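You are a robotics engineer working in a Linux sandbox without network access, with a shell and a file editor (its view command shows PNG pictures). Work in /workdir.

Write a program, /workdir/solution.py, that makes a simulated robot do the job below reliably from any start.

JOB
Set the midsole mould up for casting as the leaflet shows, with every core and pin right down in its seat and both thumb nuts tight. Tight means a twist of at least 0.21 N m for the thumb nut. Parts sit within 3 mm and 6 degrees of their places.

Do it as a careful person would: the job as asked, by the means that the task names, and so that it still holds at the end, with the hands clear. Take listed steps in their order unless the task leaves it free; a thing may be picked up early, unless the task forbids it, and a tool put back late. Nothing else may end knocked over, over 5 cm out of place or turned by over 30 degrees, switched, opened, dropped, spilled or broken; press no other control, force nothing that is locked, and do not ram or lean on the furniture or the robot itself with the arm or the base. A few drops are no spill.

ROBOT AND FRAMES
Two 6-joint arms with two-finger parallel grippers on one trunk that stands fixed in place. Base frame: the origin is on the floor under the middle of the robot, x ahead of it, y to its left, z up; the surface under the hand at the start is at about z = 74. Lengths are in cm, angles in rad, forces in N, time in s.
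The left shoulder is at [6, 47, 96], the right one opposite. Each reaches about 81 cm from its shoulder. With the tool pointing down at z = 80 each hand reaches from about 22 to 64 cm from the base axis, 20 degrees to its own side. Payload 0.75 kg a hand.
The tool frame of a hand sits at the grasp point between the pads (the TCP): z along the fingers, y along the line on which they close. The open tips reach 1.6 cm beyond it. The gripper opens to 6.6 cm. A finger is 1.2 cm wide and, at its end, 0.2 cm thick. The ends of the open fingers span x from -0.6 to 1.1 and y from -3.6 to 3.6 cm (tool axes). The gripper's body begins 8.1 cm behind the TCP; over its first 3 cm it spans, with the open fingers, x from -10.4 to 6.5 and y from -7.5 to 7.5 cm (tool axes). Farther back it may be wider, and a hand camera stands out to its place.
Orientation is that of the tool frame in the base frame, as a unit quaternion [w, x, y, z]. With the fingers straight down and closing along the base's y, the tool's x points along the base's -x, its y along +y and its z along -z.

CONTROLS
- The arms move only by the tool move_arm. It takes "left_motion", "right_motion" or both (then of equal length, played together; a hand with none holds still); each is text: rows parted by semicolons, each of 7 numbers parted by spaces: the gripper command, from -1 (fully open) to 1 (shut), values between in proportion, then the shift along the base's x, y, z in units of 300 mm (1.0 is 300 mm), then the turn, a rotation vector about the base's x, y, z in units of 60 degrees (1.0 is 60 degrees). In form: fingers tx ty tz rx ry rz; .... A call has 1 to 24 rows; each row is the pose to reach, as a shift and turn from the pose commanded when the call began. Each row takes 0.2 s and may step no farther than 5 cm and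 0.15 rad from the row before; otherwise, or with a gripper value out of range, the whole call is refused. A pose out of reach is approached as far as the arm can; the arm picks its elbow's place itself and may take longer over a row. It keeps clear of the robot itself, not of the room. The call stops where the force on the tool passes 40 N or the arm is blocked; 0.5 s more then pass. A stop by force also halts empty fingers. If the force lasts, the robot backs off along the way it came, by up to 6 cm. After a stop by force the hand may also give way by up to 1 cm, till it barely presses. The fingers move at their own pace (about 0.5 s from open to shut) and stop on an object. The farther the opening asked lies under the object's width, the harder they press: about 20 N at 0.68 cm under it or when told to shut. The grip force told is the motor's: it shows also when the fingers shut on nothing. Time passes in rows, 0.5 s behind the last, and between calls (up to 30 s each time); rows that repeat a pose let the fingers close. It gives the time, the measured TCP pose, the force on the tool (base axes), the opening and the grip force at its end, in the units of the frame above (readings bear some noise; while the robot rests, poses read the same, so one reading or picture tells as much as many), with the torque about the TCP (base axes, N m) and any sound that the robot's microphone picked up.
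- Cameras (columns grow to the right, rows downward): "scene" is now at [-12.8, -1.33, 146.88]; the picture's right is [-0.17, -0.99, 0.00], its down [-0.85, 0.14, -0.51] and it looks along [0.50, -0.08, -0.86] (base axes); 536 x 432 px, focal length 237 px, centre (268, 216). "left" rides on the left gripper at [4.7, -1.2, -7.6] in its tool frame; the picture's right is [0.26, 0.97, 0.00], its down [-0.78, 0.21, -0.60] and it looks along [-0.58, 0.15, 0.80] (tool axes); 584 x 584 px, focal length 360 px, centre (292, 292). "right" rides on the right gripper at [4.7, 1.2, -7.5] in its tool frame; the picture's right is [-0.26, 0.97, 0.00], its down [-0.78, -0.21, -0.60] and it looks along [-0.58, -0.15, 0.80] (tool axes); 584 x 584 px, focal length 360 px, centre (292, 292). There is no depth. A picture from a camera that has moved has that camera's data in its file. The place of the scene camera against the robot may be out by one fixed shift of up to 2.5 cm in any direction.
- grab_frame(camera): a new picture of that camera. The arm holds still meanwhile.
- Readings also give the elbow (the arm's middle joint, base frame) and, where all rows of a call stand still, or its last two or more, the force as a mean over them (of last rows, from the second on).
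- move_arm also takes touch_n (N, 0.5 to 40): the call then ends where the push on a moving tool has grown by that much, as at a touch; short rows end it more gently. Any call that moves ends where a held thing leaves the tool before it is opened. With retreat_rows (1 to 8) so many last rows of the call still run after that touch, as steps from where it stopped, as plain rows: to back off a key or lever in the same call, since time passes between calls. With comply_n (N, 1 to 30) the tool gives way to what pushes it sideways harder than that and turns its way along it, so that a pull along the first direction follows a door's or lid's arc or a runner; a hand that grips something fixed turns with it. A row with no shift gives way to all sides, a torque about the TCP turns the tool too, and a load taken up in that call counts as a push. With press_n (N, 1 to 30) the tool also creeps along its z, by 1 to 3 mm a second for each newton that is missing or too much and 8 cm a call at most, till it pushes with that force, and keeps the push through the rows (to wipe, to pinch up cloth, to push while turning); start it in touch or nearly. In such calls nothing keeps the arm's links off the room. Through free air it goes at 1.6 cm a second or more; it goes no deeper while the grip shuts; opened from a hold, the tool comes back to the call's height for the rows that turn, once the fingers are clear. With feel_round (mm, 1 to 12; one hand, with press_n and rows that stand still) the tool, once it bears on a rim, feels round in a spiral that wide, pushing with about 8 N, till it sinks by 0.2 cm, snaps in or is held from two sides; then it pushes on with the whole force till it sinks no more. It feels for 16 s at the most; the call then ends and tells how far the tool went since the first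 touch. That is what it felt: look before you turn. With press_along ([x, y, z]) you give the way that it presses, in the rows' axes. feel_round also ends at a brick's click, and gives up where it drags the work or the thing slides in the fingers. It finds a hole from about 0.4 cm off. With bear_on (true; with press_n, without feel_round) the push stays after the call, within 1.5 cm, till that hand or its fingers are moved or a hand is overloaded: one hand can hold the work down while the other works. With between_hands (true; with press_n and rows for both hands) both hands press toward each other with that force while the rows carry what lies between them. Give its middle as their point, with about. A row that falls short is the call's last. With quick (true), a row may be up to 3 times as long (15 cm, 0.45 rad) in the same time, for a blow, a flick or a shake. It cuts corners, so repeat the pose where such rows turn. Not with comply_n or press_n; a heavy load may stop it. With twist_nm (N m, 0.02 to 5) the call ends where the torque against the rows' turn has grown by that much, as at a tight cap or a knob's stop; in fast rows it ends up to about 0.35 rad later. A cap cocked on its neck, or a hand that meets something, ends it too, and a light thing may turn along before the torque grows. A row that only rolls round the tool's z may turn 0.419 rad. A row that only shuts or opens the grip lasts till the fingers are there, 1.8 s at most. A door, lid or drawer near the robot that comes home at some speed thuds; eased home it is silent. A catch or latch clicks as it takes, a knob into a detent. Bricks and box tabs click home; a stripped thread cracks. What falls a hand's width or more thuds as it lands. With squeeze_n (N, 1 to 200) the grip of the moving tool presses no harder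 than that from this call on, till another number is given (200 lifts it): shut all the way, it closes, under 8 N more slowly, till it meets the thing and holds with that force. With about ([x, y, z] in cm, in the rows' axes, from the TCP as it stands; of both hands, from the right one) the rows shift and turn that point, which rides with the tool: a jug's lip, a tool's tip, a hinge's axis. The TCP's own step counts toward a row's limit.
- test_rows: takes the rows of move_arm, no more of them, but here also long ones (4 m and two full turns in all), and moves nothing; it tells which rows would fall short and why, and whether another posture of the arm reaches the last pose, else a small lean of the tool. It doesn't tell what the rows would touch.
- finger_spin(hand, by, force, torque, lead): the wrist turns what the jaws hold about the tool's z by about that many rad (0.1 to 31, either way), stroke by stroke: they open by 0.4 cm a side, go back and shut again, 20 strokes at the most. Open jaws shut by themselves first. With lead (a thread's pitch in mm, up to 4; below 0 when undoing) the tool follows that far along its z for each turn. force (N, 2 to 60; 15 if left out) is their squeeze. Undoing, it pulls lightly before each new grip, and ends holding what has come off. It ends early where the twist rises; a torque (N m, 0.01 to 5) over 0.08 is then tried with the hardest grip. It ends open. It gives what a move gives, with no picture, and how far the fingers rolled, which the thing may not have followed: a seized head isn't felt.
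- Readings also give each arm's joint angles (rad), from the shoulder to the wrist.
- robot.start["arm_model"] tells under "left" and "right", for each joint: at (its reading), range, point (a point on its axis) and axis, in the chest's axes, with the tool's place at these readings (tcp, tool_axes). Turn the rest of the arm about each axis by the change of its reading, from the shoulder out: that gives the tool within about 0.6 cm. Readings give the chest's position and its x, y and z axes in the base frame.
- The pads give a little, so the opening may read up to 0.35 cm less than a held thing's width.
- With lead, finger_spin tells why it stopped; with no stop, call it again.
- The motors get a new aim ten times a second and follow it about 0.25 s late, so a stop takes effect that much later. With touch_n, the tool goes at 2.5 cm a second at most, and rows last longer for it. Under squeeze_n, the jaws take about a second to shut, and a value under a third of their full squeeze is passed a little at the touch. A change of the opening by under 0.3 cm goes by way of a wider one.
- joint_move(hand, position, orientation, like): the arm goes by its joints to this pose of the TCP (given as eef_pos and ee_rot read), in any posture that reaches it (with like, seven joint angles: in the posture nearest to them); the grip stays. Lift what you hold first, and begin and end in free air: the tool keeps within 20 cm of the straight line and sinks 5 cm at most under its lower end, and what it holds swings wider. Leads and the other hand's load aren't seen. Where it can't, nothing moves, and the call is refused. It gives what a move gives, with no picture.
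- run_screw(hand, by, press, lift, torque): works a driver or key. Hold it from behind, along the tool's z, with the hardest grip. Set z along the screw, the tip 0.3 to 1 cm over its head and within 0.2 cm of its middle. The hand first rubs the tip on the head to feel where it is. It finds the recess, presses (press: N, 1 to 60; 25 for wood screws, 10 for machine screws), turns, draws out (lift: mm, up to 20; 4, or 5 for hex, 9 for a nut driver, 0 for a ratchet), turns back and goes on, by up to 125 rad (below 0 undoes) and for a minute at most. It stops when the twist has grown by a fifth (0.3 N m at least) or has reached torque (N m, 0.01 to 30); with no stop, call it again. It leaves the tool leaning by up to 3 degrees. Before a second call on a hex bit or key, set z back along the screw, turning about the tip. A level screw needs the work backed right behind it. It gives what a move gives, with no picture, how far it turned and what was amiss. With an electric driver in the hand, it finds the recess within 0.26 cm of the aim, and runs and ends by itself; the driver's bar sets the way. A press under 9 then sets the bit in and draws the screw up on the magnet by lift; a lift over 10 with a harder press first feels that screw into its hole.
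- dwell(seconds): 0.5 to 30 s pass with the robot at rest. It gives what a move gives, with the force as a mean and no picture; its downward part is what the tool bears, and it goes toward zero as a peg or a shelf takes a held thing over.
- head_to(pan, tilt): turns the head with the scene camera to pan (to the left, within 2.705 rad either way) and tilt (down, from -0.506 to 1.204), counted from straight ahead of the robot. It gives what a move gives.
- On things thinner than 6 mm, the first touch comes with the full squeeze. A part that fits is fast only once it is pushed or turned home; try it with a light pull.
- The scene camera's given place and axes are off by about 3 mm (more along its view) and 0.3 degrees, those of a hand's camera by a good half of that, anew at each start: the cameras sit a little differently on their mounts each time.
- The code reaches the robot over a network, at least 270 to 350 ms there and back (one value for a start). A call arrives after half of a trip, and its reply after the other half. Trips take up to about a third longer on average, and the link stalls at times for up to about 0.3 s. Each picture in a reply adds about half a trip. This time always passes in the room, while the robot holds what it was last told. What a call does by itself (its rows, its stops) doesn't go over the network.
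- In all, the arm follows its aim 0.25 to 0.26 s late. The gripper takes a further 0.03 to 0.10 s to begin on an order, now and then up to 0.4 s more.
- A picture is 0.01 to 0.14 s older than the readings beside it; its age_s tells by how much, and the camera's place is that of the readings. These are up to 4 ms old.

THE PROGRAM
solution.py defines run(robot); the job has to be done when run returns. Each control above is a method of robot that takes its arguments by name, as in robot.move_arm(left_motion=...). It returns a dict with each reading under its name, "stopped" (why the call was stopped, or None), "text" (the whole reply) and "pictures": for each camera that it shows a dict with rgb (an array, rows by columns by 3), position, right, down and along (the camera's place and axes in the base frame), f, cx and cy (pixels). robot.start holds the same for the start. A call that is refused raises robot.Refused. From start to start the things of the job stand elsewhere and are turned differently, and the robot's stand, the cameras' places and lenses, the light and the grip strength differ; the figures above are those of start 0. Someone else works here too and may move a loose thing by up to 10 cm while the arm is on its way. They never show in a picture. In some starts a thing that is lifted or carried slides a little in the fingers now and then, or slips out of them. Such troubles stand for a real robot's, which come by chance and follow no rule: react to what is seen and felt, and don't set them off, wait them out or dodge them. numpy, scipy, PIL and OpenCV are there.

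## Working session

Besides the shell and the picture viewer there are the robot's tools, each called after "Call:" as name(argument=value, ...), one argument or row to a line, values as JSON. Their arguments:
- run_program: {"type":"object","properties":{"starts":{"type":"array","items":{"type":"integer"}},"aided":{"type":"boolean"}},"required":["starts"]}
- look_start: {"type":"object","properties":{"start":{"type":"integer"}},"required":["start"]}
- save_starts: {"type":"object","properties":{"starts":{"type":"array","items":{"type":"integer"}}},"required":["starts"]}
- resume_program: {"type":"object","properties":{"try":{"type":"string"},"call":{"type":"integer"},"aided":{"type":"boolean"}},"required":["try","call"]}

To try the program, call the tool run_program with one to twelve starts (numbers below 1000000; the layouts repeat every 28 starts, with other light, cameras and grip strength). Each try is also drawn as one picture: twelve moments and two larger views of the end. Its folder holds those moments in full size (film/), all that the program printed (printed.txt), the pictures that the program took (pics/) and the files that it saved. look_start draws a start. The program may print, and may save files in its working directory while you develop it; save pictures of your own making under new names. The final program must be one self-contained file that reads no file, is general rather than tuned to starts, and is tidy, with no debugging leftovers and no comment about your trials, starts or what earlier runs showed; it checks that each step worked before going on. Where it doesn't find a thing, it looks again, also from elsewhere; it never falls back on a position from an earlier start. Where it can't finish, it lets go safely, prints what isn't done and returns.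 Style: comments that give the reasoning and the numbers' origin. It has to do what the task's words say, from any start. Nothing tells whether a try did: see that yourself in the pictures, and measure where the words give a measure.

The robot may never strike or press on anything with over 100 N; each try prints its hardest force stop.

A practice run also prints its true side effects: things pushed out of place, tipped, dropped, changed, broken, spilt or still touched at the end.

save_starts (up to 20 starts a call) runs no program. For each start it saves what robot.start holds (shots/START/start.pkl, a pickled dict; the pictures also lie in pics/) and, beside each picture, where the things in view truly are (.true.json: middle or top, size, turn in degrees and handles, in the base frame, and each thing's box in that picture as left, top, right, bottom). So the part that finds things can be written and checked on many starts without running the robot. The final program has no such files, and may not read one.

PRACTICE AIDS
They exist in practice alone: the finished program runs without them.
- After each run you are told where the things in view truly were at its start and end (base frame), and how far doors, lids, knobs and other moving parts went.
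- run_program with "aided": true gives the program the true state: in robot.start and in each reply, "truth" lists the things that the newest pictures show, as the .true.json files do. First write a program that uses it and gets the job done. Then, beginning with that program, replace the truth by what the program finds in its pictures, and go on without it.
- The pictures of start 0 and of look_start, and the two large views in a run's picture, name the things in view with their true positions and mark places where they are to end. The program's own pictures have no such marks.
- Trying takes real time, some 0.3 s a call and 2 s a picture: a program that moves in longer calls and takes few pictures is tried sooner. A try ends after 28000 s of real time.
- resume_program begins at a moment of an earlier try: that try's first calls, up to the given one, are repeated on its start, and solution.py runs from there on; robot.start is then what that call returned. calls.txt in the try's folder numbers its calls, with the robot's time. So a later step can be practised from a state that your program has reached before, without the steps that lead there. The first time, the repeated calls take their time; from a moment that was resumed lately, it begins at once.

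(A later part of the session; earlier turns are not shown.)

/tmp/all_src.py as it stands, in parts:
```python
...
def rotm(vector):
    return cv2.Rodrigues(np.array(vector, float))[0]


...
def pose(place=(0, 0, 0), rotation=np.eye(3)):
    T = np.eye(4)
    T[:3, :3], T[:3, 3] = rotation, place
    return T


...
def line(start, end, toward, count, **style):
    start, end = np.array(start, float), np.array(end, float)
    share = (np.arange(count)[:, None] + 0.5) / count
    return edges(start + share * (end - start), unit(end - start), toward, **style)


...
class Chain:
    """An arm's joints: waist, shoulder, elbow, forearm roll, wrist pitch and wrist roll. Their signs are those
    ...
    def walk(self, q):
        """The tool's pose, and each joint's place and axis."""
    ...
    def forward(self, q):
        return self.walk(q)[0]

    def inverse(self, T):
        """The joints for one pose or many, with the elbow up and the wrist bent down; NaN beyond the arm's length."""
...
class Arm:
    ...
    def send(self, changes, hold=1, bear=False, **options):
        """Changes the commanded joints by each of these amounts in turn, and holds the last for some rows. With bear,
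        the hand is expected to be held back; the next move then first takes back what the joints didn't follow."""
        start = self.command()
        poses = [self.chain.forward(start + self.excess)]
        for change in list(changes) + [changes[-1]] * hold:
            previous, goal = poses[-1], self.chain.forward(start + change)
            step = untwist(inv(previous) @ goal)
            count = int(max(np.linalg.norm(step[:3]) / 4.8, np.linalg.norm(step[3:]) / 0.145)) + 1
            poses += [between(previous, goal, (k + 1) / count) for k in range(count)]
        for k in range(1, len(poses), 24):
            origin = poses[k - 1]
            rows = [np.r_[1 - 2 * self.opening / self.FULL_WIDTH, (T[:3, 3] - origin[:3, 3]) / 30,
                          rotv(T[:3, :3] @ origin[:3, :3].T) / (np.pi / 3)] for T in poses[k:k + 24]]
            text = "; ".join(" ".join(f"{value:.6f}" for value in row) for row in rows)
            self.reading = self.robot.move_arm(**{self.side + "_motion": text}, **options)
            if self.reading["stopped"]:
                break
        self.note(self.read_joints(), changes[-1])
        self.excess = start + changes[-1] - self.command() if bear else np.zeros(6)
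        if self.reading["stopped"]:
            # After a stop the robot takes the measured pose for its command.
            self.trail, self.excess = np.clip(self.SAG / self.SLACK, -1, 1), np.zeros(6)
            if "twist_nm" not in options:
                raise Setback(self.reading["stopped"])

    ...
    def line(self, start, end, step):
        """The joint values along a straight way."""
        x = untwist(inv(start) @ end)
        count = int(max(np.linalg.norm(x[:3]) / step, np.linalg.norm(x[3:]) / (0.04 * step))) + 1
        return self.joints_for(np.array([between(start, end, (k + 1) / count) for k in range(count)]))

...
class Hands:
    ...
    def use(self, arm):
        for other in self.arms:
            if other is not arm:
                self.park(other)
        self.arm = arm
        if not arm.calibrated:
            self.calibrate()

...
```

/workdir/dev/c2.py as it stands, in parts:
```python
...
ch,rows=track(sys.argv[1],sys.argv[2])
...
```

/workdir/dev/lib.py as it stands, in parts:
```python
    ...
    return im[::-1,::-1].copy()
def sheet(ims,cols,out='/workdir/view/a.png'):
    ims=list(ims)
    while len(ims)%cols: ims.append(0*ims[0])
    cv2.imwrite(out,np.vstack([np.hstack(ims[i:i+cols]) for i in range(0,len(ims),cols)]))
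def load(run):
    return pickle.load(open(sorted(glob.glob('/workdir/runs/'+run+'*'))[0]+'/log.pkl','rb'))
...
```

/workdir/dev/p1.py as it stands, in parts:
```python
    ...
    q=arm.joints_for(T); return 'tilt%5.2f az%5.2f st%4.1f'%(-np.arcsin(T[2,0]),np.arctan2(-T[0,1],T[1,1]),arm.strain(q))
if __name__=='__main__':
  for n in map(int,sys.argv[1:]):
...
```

```bash
cd /workdir; grep -v "learn" runs/021_start20/trace.txt | cut -c1-170 | sed -n '136,400p' | awk '/turn w/{c++; if(c%4) next} /shut 2\.[6-9]/{next} /settle/{d++; if(d%3) next} {print}'; python3 - <<'E'
exec(open('/workdir/dev/lib.py').read())
L=load('021_start0'); print(L[166]['out']['text'])
E
```

```text
 183     0    load 0.91/109  vs grip [ 0.2 -0.1 -0.1] lean 0.9 yaw -90.4 TRUE [33.4, -7.3, 84.8] y-90 t1
 183     0  insert at [0. 0. 0.]
 185     0    load 0.90/108  vs grip [ 0.2 -0.1 -0.1] lean 0.2 yaw -90.3 TRUE [43.7, -7.1, 83.3] y-90 t0
 191   400    push [ 0.7  0.1 -0.8] goal z 79.80 F [-0.3 -1.7 -2.9] w 1.36 TRUE [43.6, -6.9, 81.4] y-90 t0
 192   402    push [0.3 0.7 0.6] goal z 79.10 F [-0.2  0.5 -3.1] w 1.36 TRUE [43.5, -6.9, 80.8] y-90 t0
 193   404    push [0.8 0.8 0.5] goal z 78.40 F [-0.2  0.4 -2.7] w 1.36 TRUE [43.6, -6.9, 80.1] y-90 t0
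 194   406    push [1.3 0.9 3.1] goal z 77.45 F [-0.4  0.8  4.9] w 1.36 TRUE [43.6, -6.9, 79.4] y-90 t0
 194   406  inserted
 197     0    height cover plate -0.1 0.97/183 yaw 0.0 TRUE [43.6, -6.9, 79.4] y-90 t0
 197     0  view of [56.9 17.6 75. ] (17, 0.8, 0.0)
 199     0    gone something brass [56.9 17.6 74. ]
 199     0    new thumb nut [50.6 17.6 74. ] yaw -2 lean 0 TRUE [49.8, 15.8, 74.7] y45 t0
 199     0    new thumb nut [56.4 17.2 74. ] yaw -1 lean 0 TRUE [55.6, 15.4, 74.7] y91 t0
 199     0 TAKE thumb nut left cost 0.2 tilt0.26 az-0.62 st0.0 | tilt0.26 az-0.79 st0.0 tip [0.1 0.  0.7] 
 201   424  calibrate
 204     0    mount True [-2.2 -0.1  1.3]
 210     0    measure thumb nut True 0.95/90 moved [ 0.5 -0.   1.1] at [50.7 17.6 74.1] yaw -41.3+-7.1 TRUE [49.8, 15.8, 74.7] y45 t0
 212     0    measure thumb nut True 0.99/93 moved [-0.6  0.6  1. ] at [50.6 17.7 74.2] yaw -41.5+-5.1 TRUE [49.8, 15.8, 74.7] y45 t0
 217     0    load 0.97/88  vs grip [-0.5 -0.1 -0.4] lean 1.8 yaw -41.8 TRUE [49.8, 15.8, 76.9] y44 t2
 217     0  insert at [-11.6   0.    1.6]
 219     0    load 0.95/86  vs grip [-0.5 -0.  -0.2] lean 1.4 yaw 1.0 TRUE [43.9, 4.7, 81.6] y87 t1
 221   464    settle [-0.7 -0.6  1.3] -> [-0.1 -0.4  0.8] 1 F [-0.2 -0.9  2. ]
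 222   467    push [3.4 0.5 6.8] goal z 79.08 F [ 2.7 -3.8  9.6] w 2.9 TRUE [43.8, 4.7, 80.5] y85 t8
 223   469    push [ 4.8 -0.4  6.9] goal z 78.88 F [ 4.8 -5.4  7.5] w 2.87 TRUE [43.9, 4.6, 80.4] y83 t16
 223   469  inserted
 226   477  tighten
 229     0    height thumb nut 6.2 0.96/81 yaw 0.1 TRUE [43.5, 4.6, 80.1] y-12 t0
 247     0    height thumb nut 5.6 0.80/70 yaw 1.0 TRUE [43.5, 4.6, 80.0] y-13 t0
 249   540    settle [  0.    3.3 -11.2] -> [ 0.6 -0.2  0.2] 2 F [-0.3  1.7 -2.7]
 252   550    turn w 2.9 T [0.   0.11 0.03] F [  8.6 -12.   -2.6]  TRUE [43.5, 4.6, 79.9] y165 t0
 263     0    height thumb nut 4.4 0.86/75 yaw 1.2 TRUE [43.5, 4.6, 79.8] y-18 t0
 275   611    settle [-3.8 -0.9 -9.2] -> [ 1.9  0.2 -1.8] 3 F [-0.9 -0.1  0. ]
 282     0    height thumb nut 2.3 0.66/58 yaw 1.0 TRUE [43.5, 4.6, 79.7] y-32 t0
 287   648    turn w 2.69 T [0.05 0.14 0.04] F [ 12.3 -12.7   0.1]  TRUE [43.5, 4.6, 79.7] y147 t0
 300     0    height thumb nut 1.1 0.69/61 yaw 1.1 TRUE [43.5, 4.6, 79.6] y-32 t0
 303   688    settle [-0.1  1.5 -6.6] -> [-0.8  0.6 -2. ] 3 F [-1.7  0.9 -2.5]
 318     0    height thumb nut 0.1 0.70/63 yaw 1.4 TRUE [43.5, 4.6, 79.5] y-28 t0
 324   745    turn w 2.69 T [-0.14 -0.19 -0.01] F [ 5.  -8.3  0.7]  TRUE [43.5, 4.6, 79.4] y148 t0
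 329   757    settle [-0.7 -0.4 -5.3] -> [-0.4  0.9 -0.9] 2 F [-0.9  2.8 -1.8]
 338   783  wrench
 343     0    height thumb nut -1.6 0.87/72 yaw 1.1 TRUE [43.5, 4.6, 79.3] y-30 t0
 343     0 TAKE thumb nut left cost 0.2 tilt0.26 az-0.61 st0.0 | tilt0.26 az-1.18 st0.0 tip [0.1 0.  0.7] RELAY [33. -0.]
 345     0    measure thumb nut True 0.97/91 moved [0.  0.7 1.3] at [56.4 17.3 74.1] yaw -33.5+-7.4 TRUE [55.6, 15.4, 74.7] y91 t0
 347     0    measure thumb nut True 0.97/93 moved [-0.4 -0.1  0.3] at [56.3 17.3 74.2] yaw -33.7+-5.2 TRUE [55.6, 15.4, 74.7] y91 t0
 354     0    load 0.97/85  vs grip [-0.9 -0.1 -0.4] lean 1.1 yaw -33.9 TRUE [55.7, 15.4, 76.9] y91 t1
 354     0  lay
 357     0    load 0.98/85  vs grip [-0.9 -0.1 -0.4] lean 0.1 yaw -67.9 TRUE [32.1, -1.4, 76.6] y57 t0
 358   822    push [ 0.9 -2.5  3.5] goal z 73.65 F [-2.5  6.5  6. ] w 2.83 TRUE [32.2, -1.9, 74.8] y57 t0
 360   826 TAKE thumb nut right cost 0.2 tilt0.26 az0.78 st0.0 | tilt0.26 az0.39 st0.0 tip [0.1 0.  0.7] 
 365     0    measure thumb nut True 0.98/92 moved [-1.   1.5  0.1] at [33.  -0.1 74. ] yaw 45.3+-4.2 TRUE [32.2, -1.9, 74.7] y57 t0
 367     0    measure thumb nut True 0.97/92 moved [-0.2  0.1  0.3] at [33.  -0.1 74. ] yaw 45.4+-3.7 TRUE [32.2, -1.9, 74.7] y57 t0
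 370   849    settle [ 0.1 -1.  -2.2] -> [0.2 0.4 1.3] 2 F [ 3.   5.1 -3.8]
 373     0    load 0.99/83  vs grip [ 0.6 -0.   0.1] lean 0.6 yaw 45.4 TRUE [32.1, -1.9, 76.8] y57 t1
 373     0  insert at [11.6  0.   1.6]
 375     0    load 0.98/82  vs grip [0.6 0.  0.3] lean 1.5 yaw 68.3 TRUE [43.3, -18.2, 81.9] y80 t1
 377     0    load 0.96/80  vs grip [0.6 0.  0.3] lean 0.6 yaw 68.3 TRUE [43.6, -18.7, 82.0] y80 t1
 381   869    push [1.3 4.6 5.6] goal z 79.05 F [-0.6  1.1 11.7] w 2.69 TRUE [43.7, -18.1, 80.5] y92 t12
 381   869  inserted
 382   874    turn w 2.69 T [ 0.08 -0.08  0.1 ] F [-2.9 -4.8  4. ]  TRUE [44.2, -18.0, 80.5] y-1 t12
 384   877  tighten
 387     0    height thumb nut None 0.13/11 yaw 66.6 TRUE [44.5, -17.8, 79.8] y-5 t51
 387     0 SETBACK in tighten : the thumb nut has come off its stud
 387     0  recover
 389   890 TAKE thumb nut right cost 0.2 tilt0.24 az0.77 st0.0 | tilt0.26 az0.39 st0.0 tip [0.1 0.  0.7] 
 391     0    measure thumb nut False 0.28/26 moved [0. 0. 0.] at [ 45.  -16.3  79.7] yaw 43.8+-3.7 TRUE [44.5, -17.8, 79.8] y-5 t51
 391     0 SETBACK in take : the thumb nut isn't where it was
 391     0  recover
 393   899  view of [ 45.2 -17.4  79.6] (21, 0.4)
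 395     0    new arch core [ 45.6 -16.   78.6] yaw 118 lean 0 TRUE [43.3, -5.6, 77.0] y90 t0
 395     0  view of [ 42.  -11.   79.6] (21, 0.4)
 397     0  view of [ 48.4 -20.6  75.8] (21, 0.4)
 399     0  view of [ 51.6 -17.4  75. ] (21, 0.4)
 401     0  overview
 404     0  view of [ 51.6 -17.4  75. ] (21, 0.4)
 406     0  view of [ 42.  -23.8  75. ] (21, 0.4)
 408     0  view of [ 51.6 -11.   75. ] (21, 0.4)
 410     0  view of [51.6 -4.6 75. ] (21, 0.4)
 412     0  view of [ 61.2 -30.2  75. ] (21, 0.4)
 414     0  view of [45.2  8.2 78.8] (21, 0.4)
 416     0  view of [ 77.2 -17.4  75. ] (21, 0.4)
 416     0  view of [ 77.2 -11.   75. ] (21, 0.4)
 416     0  view of [ 77.2 -23.8  75. ] (21, 0.4)
 416     0 SETBACK in view_of : no free way
 416     0  recover
 418   950  view of [ 45.2 -17.4  79.6] (21, 0.4)
 420     0  view of [ 42.  -11.   79.6] (21, 0.4)
 422     0  view of [ 48.4 -20.6  75.8] (21, 0.4)
 424     0  view of [ 51.6 -17.4  75. ] (21, 0.4)
 426     0  overview
 429     0  view of [ 51.6 -17.4  75. ] (21, 0.4)
 431     0  view of [ 42.  -23.8  75. ] (21, 0.4)
 433     0  view of [ 51.6 -11.   75. ] (21, 0.4)
 435     0  view of [51.6 -4.6 75. ] (21, 0.4)
 437     0  view of [ 61.2 -30.2  75. ] (21, 0.4)
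 439     0  view of [45.2  8.2 78.8] (21, 0.4)
 441     0  view of [ 77.2 -17.4  75. ] (21, 0.4)
 441     0  view of [ 77.2 -11.   75. ] (21, 0.4)
 441     0  view of [ 77.2 -23.8  75. ] (21, 0.4)
 441     0 SETBACK in view_of : no free way
 441     0  recover
 443  1003  view of [ 45.2 -17.4  79.6] (21, 0.4)
 445     0  view of [ 42.  -11.   79.6] (21, 0.4)
 447     0  view of [ 48.4 -20.6  75.8] (21, 0.4)
 449     0  view of [ 51.6 -17.4  75. ] (21, 0.4)
 451     0  overview
 454     0  view of [ 51.6 -17.4  75. ] (21, 0.4)
 456     0  view of [ 42.  -23.8  75. ] (21, 0.4)
 458     0  view of [ 51.6 -11.   75. ] (21, 0.4)
 460     0  view of [51.6 -4.6 75. ] (21, 0.4)
 462     0  view of [ 48.4 -30.2  77.4] (21, 0.4)
 464     0  view of [ 64.4 -30.2  75. ] (21, 0.4)
 466     0  view of [45.2  8.2 78.8] (21, 0.4)
 468     0  view of [ 77.2 -17.4  75. ] (21, 0.4)
 468     0  view of [ 77.2 -11.   75. ] (21, 0.4)
 468     0  view of [ 77.2 -23.8  75. ] (21, 0.4)
 468     0 SETBACK in view_of : no free way
 468     0  recover
 470  1060  view of [ 45.2 -17.4  79.6] (21, 0.4)
 472     0  view of [ 42.  -11.   79.6] (21, 0.4)
 474     0  view of [ 48.4 -20.6  75.8] (21, 0.4)
 476     0  view of [ 51.6 -17.4  75. ] (21, 0.4)
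 478     0  overview
 481     0  view of [ 51.6 -17.4  75. ] (21, 0.4)
 483     0  view of [ 42.  -23.8  75. ] (21, 0.4)
 485     0  view of [ 51.6 -11.   75. ] (21, 0.4)
 487     0  view of [51.6 -4.6 75. ] (21, 0.4)
 489     0  view of [ 48.4 -30.2  77.4] (21, 0.4)
 491     0  view of [ 64.4 -30.2  75. ] (21, 0.4)
 493     0  view of [45.2  8.2 78.8] (21, 0.4)
 495     0  view of [ 77.2 -17.4  75. ] (21, 0.4)
 495     0  view of [ 77.2 -11.   75. ] (21, 0.4)
 495     0  view of [ 77.2 -23.8  75. ] (21, 0.4)
 495     0 SETBACK in view_of : no free way
 495     0  recover
 497  1117  view of [ 45.2 -17.4  79.6] (21, 0.4)
 499     0  view of [ 42.  -11.   79.6] (21, 0.4)
 501     0  view of [ 48.4 -20.6  75.8] (21, 0.4)
 503     0  view of [ 51.6 -17.4  75. ] (21, 0.4)
 505     0  overview
 508     0  view of [ 51.6 -17.4  75. ] (21, 0.4)
 510     0  view of [ 42.  -23.8  75. ] (21, 0.4)
 512     0  view of [ 51.6 -11.   75. ] (21, 0.4)
 514     0  view of [51.6 -4.6 75. ] (21, 0.4)
 516     0  view of [ 48.4 -30.2  77.4] (21, 0.4)
 518     0  view of [ 64.4 -30.2  75. ] (21, 0.4)
 520     0  view of [45.2  8.2 78.8] (21, 0.4)
 522     0  view of [ 77.2 -17.4  75. ] (21, 0.4)
 522     0  view of [ 77.2 -11.   75. ] (21, 0.4)
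 522     0  view of [ 77.2 -23.8  75. ] (21, 0.4)
 522     0 SETBACK in view_of : no free way
 522     0  recover
t: 352.3
left_eef_pos: [26.44, 43.87, 99.54]
left_ee_rot: [0.005, 0.001, 1.0, -0.006]
left_ft_force: [0.2, -0.1, -0.5]
left_ft_torque: [-0.03, -0.03, 0.01]
left_width: 6.59
left_gripper_force: 0.0
left_joint angles: [0.141, -0.494, 0.0, 2.257, 0.01, 1.368, 0.136]
left_elbow: [-2.92, 48.32, 125.2]
right_eef_pos: [34.35, 1.07, 77.5]
right_ee_rot: [0.132, 0.015, 0.99, -0.05]
right_ft_force: [-4.1, -9.7, -3.3]
right_ft_torque: [0.28, -0.11, 0.05]
right_width: 1.48
right_gripper_force: 20.4
right_joint angles: [1.138, 0.944, 0.0, 1.04, -0.307, 1.161, 1.292]
right_elbow: [17.71, -21.8, 108.81]
right joints allow a turn about the tool's z of: [1.745, -4.363]
chest position: [0.01, 0.0, 95.99]
chest axes: [[1.0, 0.0, 0.0], [0.0, 1.0, 0.0], [0.0, 0.0, 1.0]]
head pan, tilt: [-0.148, 0.799]
stops so far: 1, the hardest at 40 N
stopped in row 8 (right hand): the force on the tool passed its limit at 40 N (the readings are from after the stop); the commanded pose is now the measured one
```

```bash
cd /workdir; cat dev/c2.py | head -40; cat > dev/j1.py <<'E'
exec(open('/workdir/dev/lib.py').read())
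def track(run,side):
    L=load(run); st=L[0]['out']; ch=Chain(st,side)
    def rq(o):
        q=np.array(o[side+'_joint angles'])[Chain.USED]*ch.signs; T,pl,ax=ch.walk(q); S=np.cross(ax,T[:3,3]-pl).T
        return q+S.T@np.linalg.solve(S@S.T+100*np.eye(3),o[side+'_eef_pos']-T[:3,3])
    C=ch.forward(rq(st)); rows=[]; seg=0
    for n,e in enumerate(L[1:],1):
        if e['name']!='move_arm' or side+'_motion' not in e['kw']: continue
        o=e['out']; r=np.array(e['kw'][side+'_motion'].split(';')[-1].split(),float); q=rq(o)
        C=pose(C[:3,3]+30*r[1:4],rotm(r[4:]*np.pi/3)@C[:3,:3])
        if o['stopped']: C=ch.forward(q); seg+=1; continue
        qc=ch.inverse(C); T,pl,ax=ch.walk(q); F=np.array(o[side+'_ft_force']); M=np.array(o[side+'_ft_torque'])
        tau=np.cross(ax,T[:3,3]-pl)@F/100+ax@M
        rows.append(np.r_[n,seg,q,qc-q,tau,o[side+'_width']])
    return np.array(rows)
if __name__=='__main__':
    import matplotlib; matplotlib.use('Agg'); import matplotlib.pyplot as plt
    fig,ax=plt.subplots(3,6,figsize=(18,9))
    for i,(run,side) in enumerate((('021_start0','right'),('021_start20','right'),('021_start20','left'))):
        R=track(run,side); R=R[R[:,1]==0]
        for j in range(6):
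            ax[i,j].scatter(R[:,8+j]*1000,R[:,14+j],c=R[:,0],s=6); k=np.polyfit(R[:,8+j],R[:,14+j],1); ax[i,j].set_title('j%d k=%.1f b=%.2f rms %.1f'%(j,k[0],k[1],np.std(R[:,14+j]-np.polyval(k,R[:,8+j]))/abs(k[0])*1000))
    plt.tight_layout(); plt.savefig('/workdir/view/a.png',dpi=90)
E
python3 dev/j1.py
```

```text
exec(open('/workdir/dev/lib.py').read())
from scipy.optimize import least_squares
def track(run,side):
    L=load(run); st=L[0]['out']; ch=Chain(st,side)
    rd=lambda o: np.array(o[side+'_joint angles'])[Chain.USED]*ch.signs
    C=ch.forward(rd(st)); rows=[]; q0=rd(st)
    for i,e in enumerate(L[1:],1):
        o=e['out']; m=e['kw'].get(side+'_motion')
        if not m: continue
        R=np.array([r.split() for r in m.split(';')],float)
        path=[pose(C[:3,3]+r[1:4]*30,rotm(r[4:]*np.pi/3)@C[:3,:3]) for r in R]; C0=C; C=path[-1]; q=rd(o)
        if o['stopped']: break
        rows.append((i,len(R),q,C,np.array(o[side+'_ft_force']),o[side+'_width'],[C0]+path))
    return ch,rows
ch,rows=track(sys.argv[1],sys.argv[2])
for i,n,q,C,F,w,path in rows:
    T=ch.forward(q)
    if int(sys.argv[3])<=i<=int(sys.argv[4]): print(i,n,'pos read-cmd mm',((T[:3,3]-C[:3,3])*10).round(1),'rot in tool',(rotv(C[:3,:3].T@T[:3,:3])*1000).round(),'in base',(rotv(T[:3,:3]@C[:3,:3].T)*1000).round(),F,w,'cmd z',C[2,3].round(2))Traceback (most recent call last):
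  File "/workdir/dev/j1.py", line 18, in <module>
    import matplotlib; matplotlib.use('Agg'); import matplotlib.pyplot as plt
    ^^^^^^^^^^^^^^^^^
ModuleNotFoundError: No module named 'matplotlib'
```

View /workdir/view/a.png

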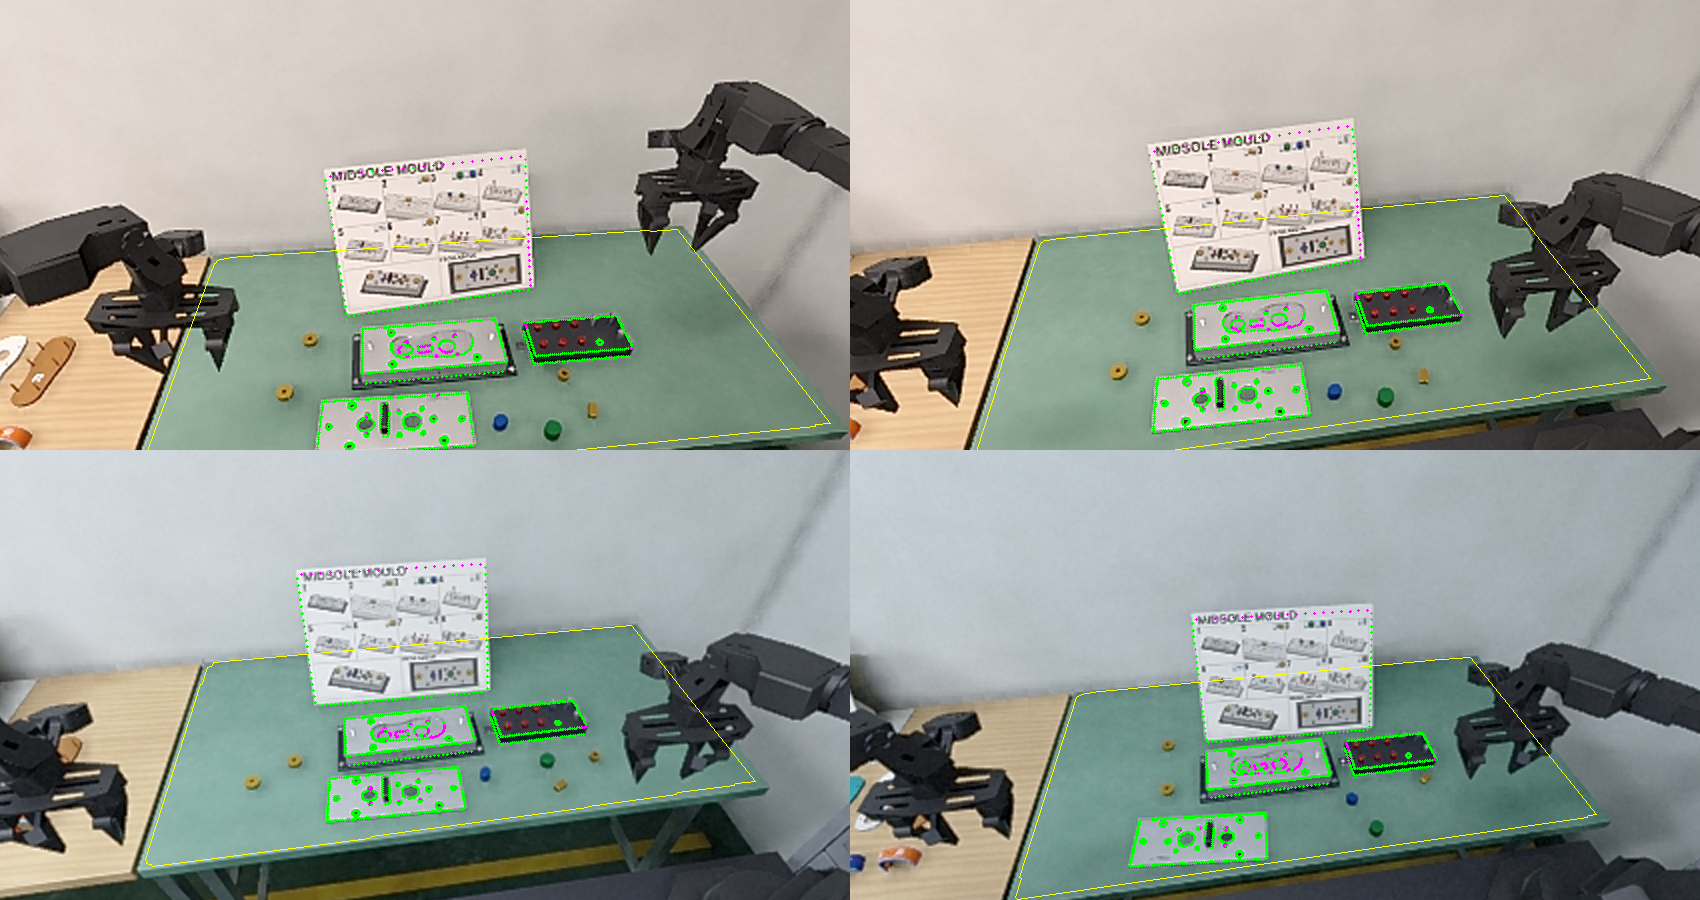

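```bash
cd /workdir; cat >> dev/lib.py <<'E'
def scatter(x,y,title='',size=280,c=None):
    im=np.full((size,size,3),255,np.uint8); x=np.array(x); y=np.array(y); lx,hx,ly,hy=x.min(),x.max()+1e-9,y.min(),y.max()+1e-9
    P=lambda a,b:(int(10+(a-lx)/(hx-lx)*(size-20)),int(size-15-(b-ly)/(hy-ly)*(size-45)))
    cv2.line(im,P(0,ly),P(0,hy),(200,200,200)); cv2.line(im,P(lx,0),P(hx,0),(200,200,200))
    for i,(a,b) in enumerate(zip(x,y)):
        s=i/len(x) if c is None else c[i]; cv2.circle(im,P(a,b),2,(int(255*(1-s)),0,int(255*s)),-1)
    cv2.putText(im,title,(2,12),0,0.42,(0,0,0)); cv2.putText(im,'x %.1f..%.1f y %.2f..%.2f'%(lx,hx,ly,hy),(2,size-3),0,0.4,(0,90,0)); return im
E
python3 - <<'E'
s=open('/workdir/dev/j1.py').read(); s=s[:s.index("if __name__")]+'''if __name__=='__main__':
    ims=[]
    for run,side in (('021_start0','right'),('021_start20','right'),('021_start20','left')):
        R=track(run,side); R=R[R[:,1]==0]
        for j in range(6):
            k=np.polyfit(R[:,14+j],R[:,8+j],1); ims.append(scatter(R[:,8+j]*1000,R[:,14+j],'j%d 1/k=%.1f b=%.1f rms %.1f'%(j,k[0]*1000,k[1]*1000,np.std(R[:,8+j]-np.polyval(k,R[:,14+j]))*1000)))
    sheet(ims,6)
'''
open('/workdir/dev/j1.py','w').write(s)
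E
python3 dev/j1.py
```

```text
Traceback (most recent call last):
  File "/workdir/dev/j1.py", line 22, in <module>
    k=np.polyfit(R[:,14+j],R[:,8+j],1); ims.append(scatter(R[:,8+j]*1000,R[:,14+j],'j%d 1/k=%.1f b=%.1f rms %.1f'%(j,k[0]*1000,k[1]*1000,np.std(R[:,8+j]-np.polyval(k,R[:,14+j]))*1000)))
                                                   ~~~~~~~^^^^^^^^^^^^^^^^^^^^^^^^^^^^^^^^^^^^^^^^^^^^^^^^^^^^^^^^^^^^^^^^^^^^^^^^^^^^^^^^^^^^^^^^^^^^^^^^^^^^^^^^^^^^^^^^^^^^^^^^^^^^^^
  File "<string>", line 37, in scatter
  File "<string>", line 36, in <lambda>
ValueError: cannot convert float NaN to integer
```

View /workdir/view/a.png

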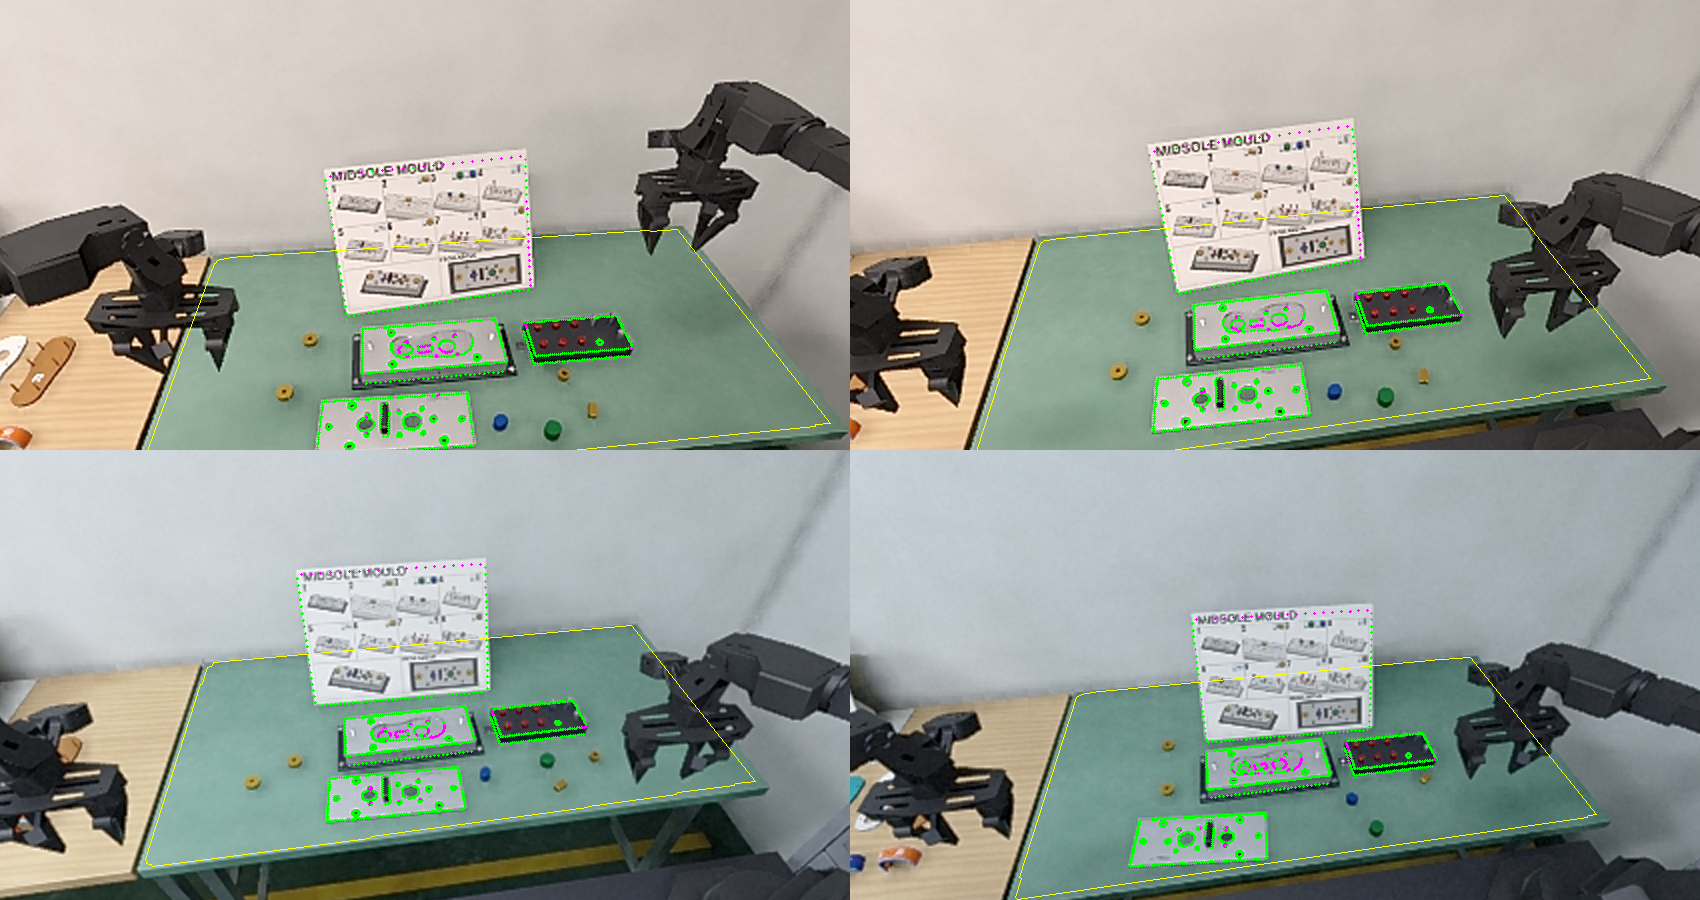

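```bash
cd /workdir; ls; wc -l src/* dev/*; ls runs | tail -8
```

```text
dev
pics
runs
shots
solution.py
src
start0
view
   104 src/00_head.py
   137 src/10_solids.py
   109 src/20_shapes.py
   102 src/25_parts.py
   240 src/30_vision.py
   302 src/40_arm.py
   239 src/50_bench.py
   251 src/60_plan.py
   249 src/70_hands.py
   281 src/80_job.py
    10 dev/a3.py
    39 dev/ba.py
    11 dev/ba1.py
    17 dev/ba2.py
    43 dev/ba3.py
    25 dev/base0.py
     9 dev/build.py
    19 dev/c1.py
    18 dev/c2.py
    19 dev/col.py
    67 dev/dbg.py
    19 dev/e1.py
    18 dev/e2.py
    15 dev/e3.py
    39 dev/e4.py
    14 dev/e5.py
    19 dev/er1.py
    19 dev/er2.py
    12 dev/er3.py
   354 dev/err.pkl
    16 dev/g1.py
    21 dev/g2.py
    23 dev/j1.py
     6 dev/k1.py
    55 dev/kin.py
    40 dev/lib.py
    47 dev/models.py
    16 dev/mont.py
     0 dev/mould.json
    14 dev/mv.py
    35 dev/p1.py
     7 dev/p2.py
     0 dev/plate.json
    18 dev/r1.py
    23 dev/r2.py
    14 dev/s1.py
    50 dev/spy.py
    26 dev/t1.py
    15 dev/t2.py
     6 dev/t3.py
    40 dev/t4.py
    40 dev/t4b.py
    28 dev/t5.py
    38 dev/t6.py
    12 dev/t7.py
   101 dev/trk.py
    64 dev/x0.py
    15 dev/x1.py
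    20 dev/x2.py
    13 dev/x3.py
    15 dev/x4.py
    17 dev/x5.py
    31 dev/x6.py
    44 dev/x7.py
    51 dev/x8.py
  3761 total
015_start0
016_start20
017_start20
018_start20
019_start20
020_start20
021_start0
021_start20
```

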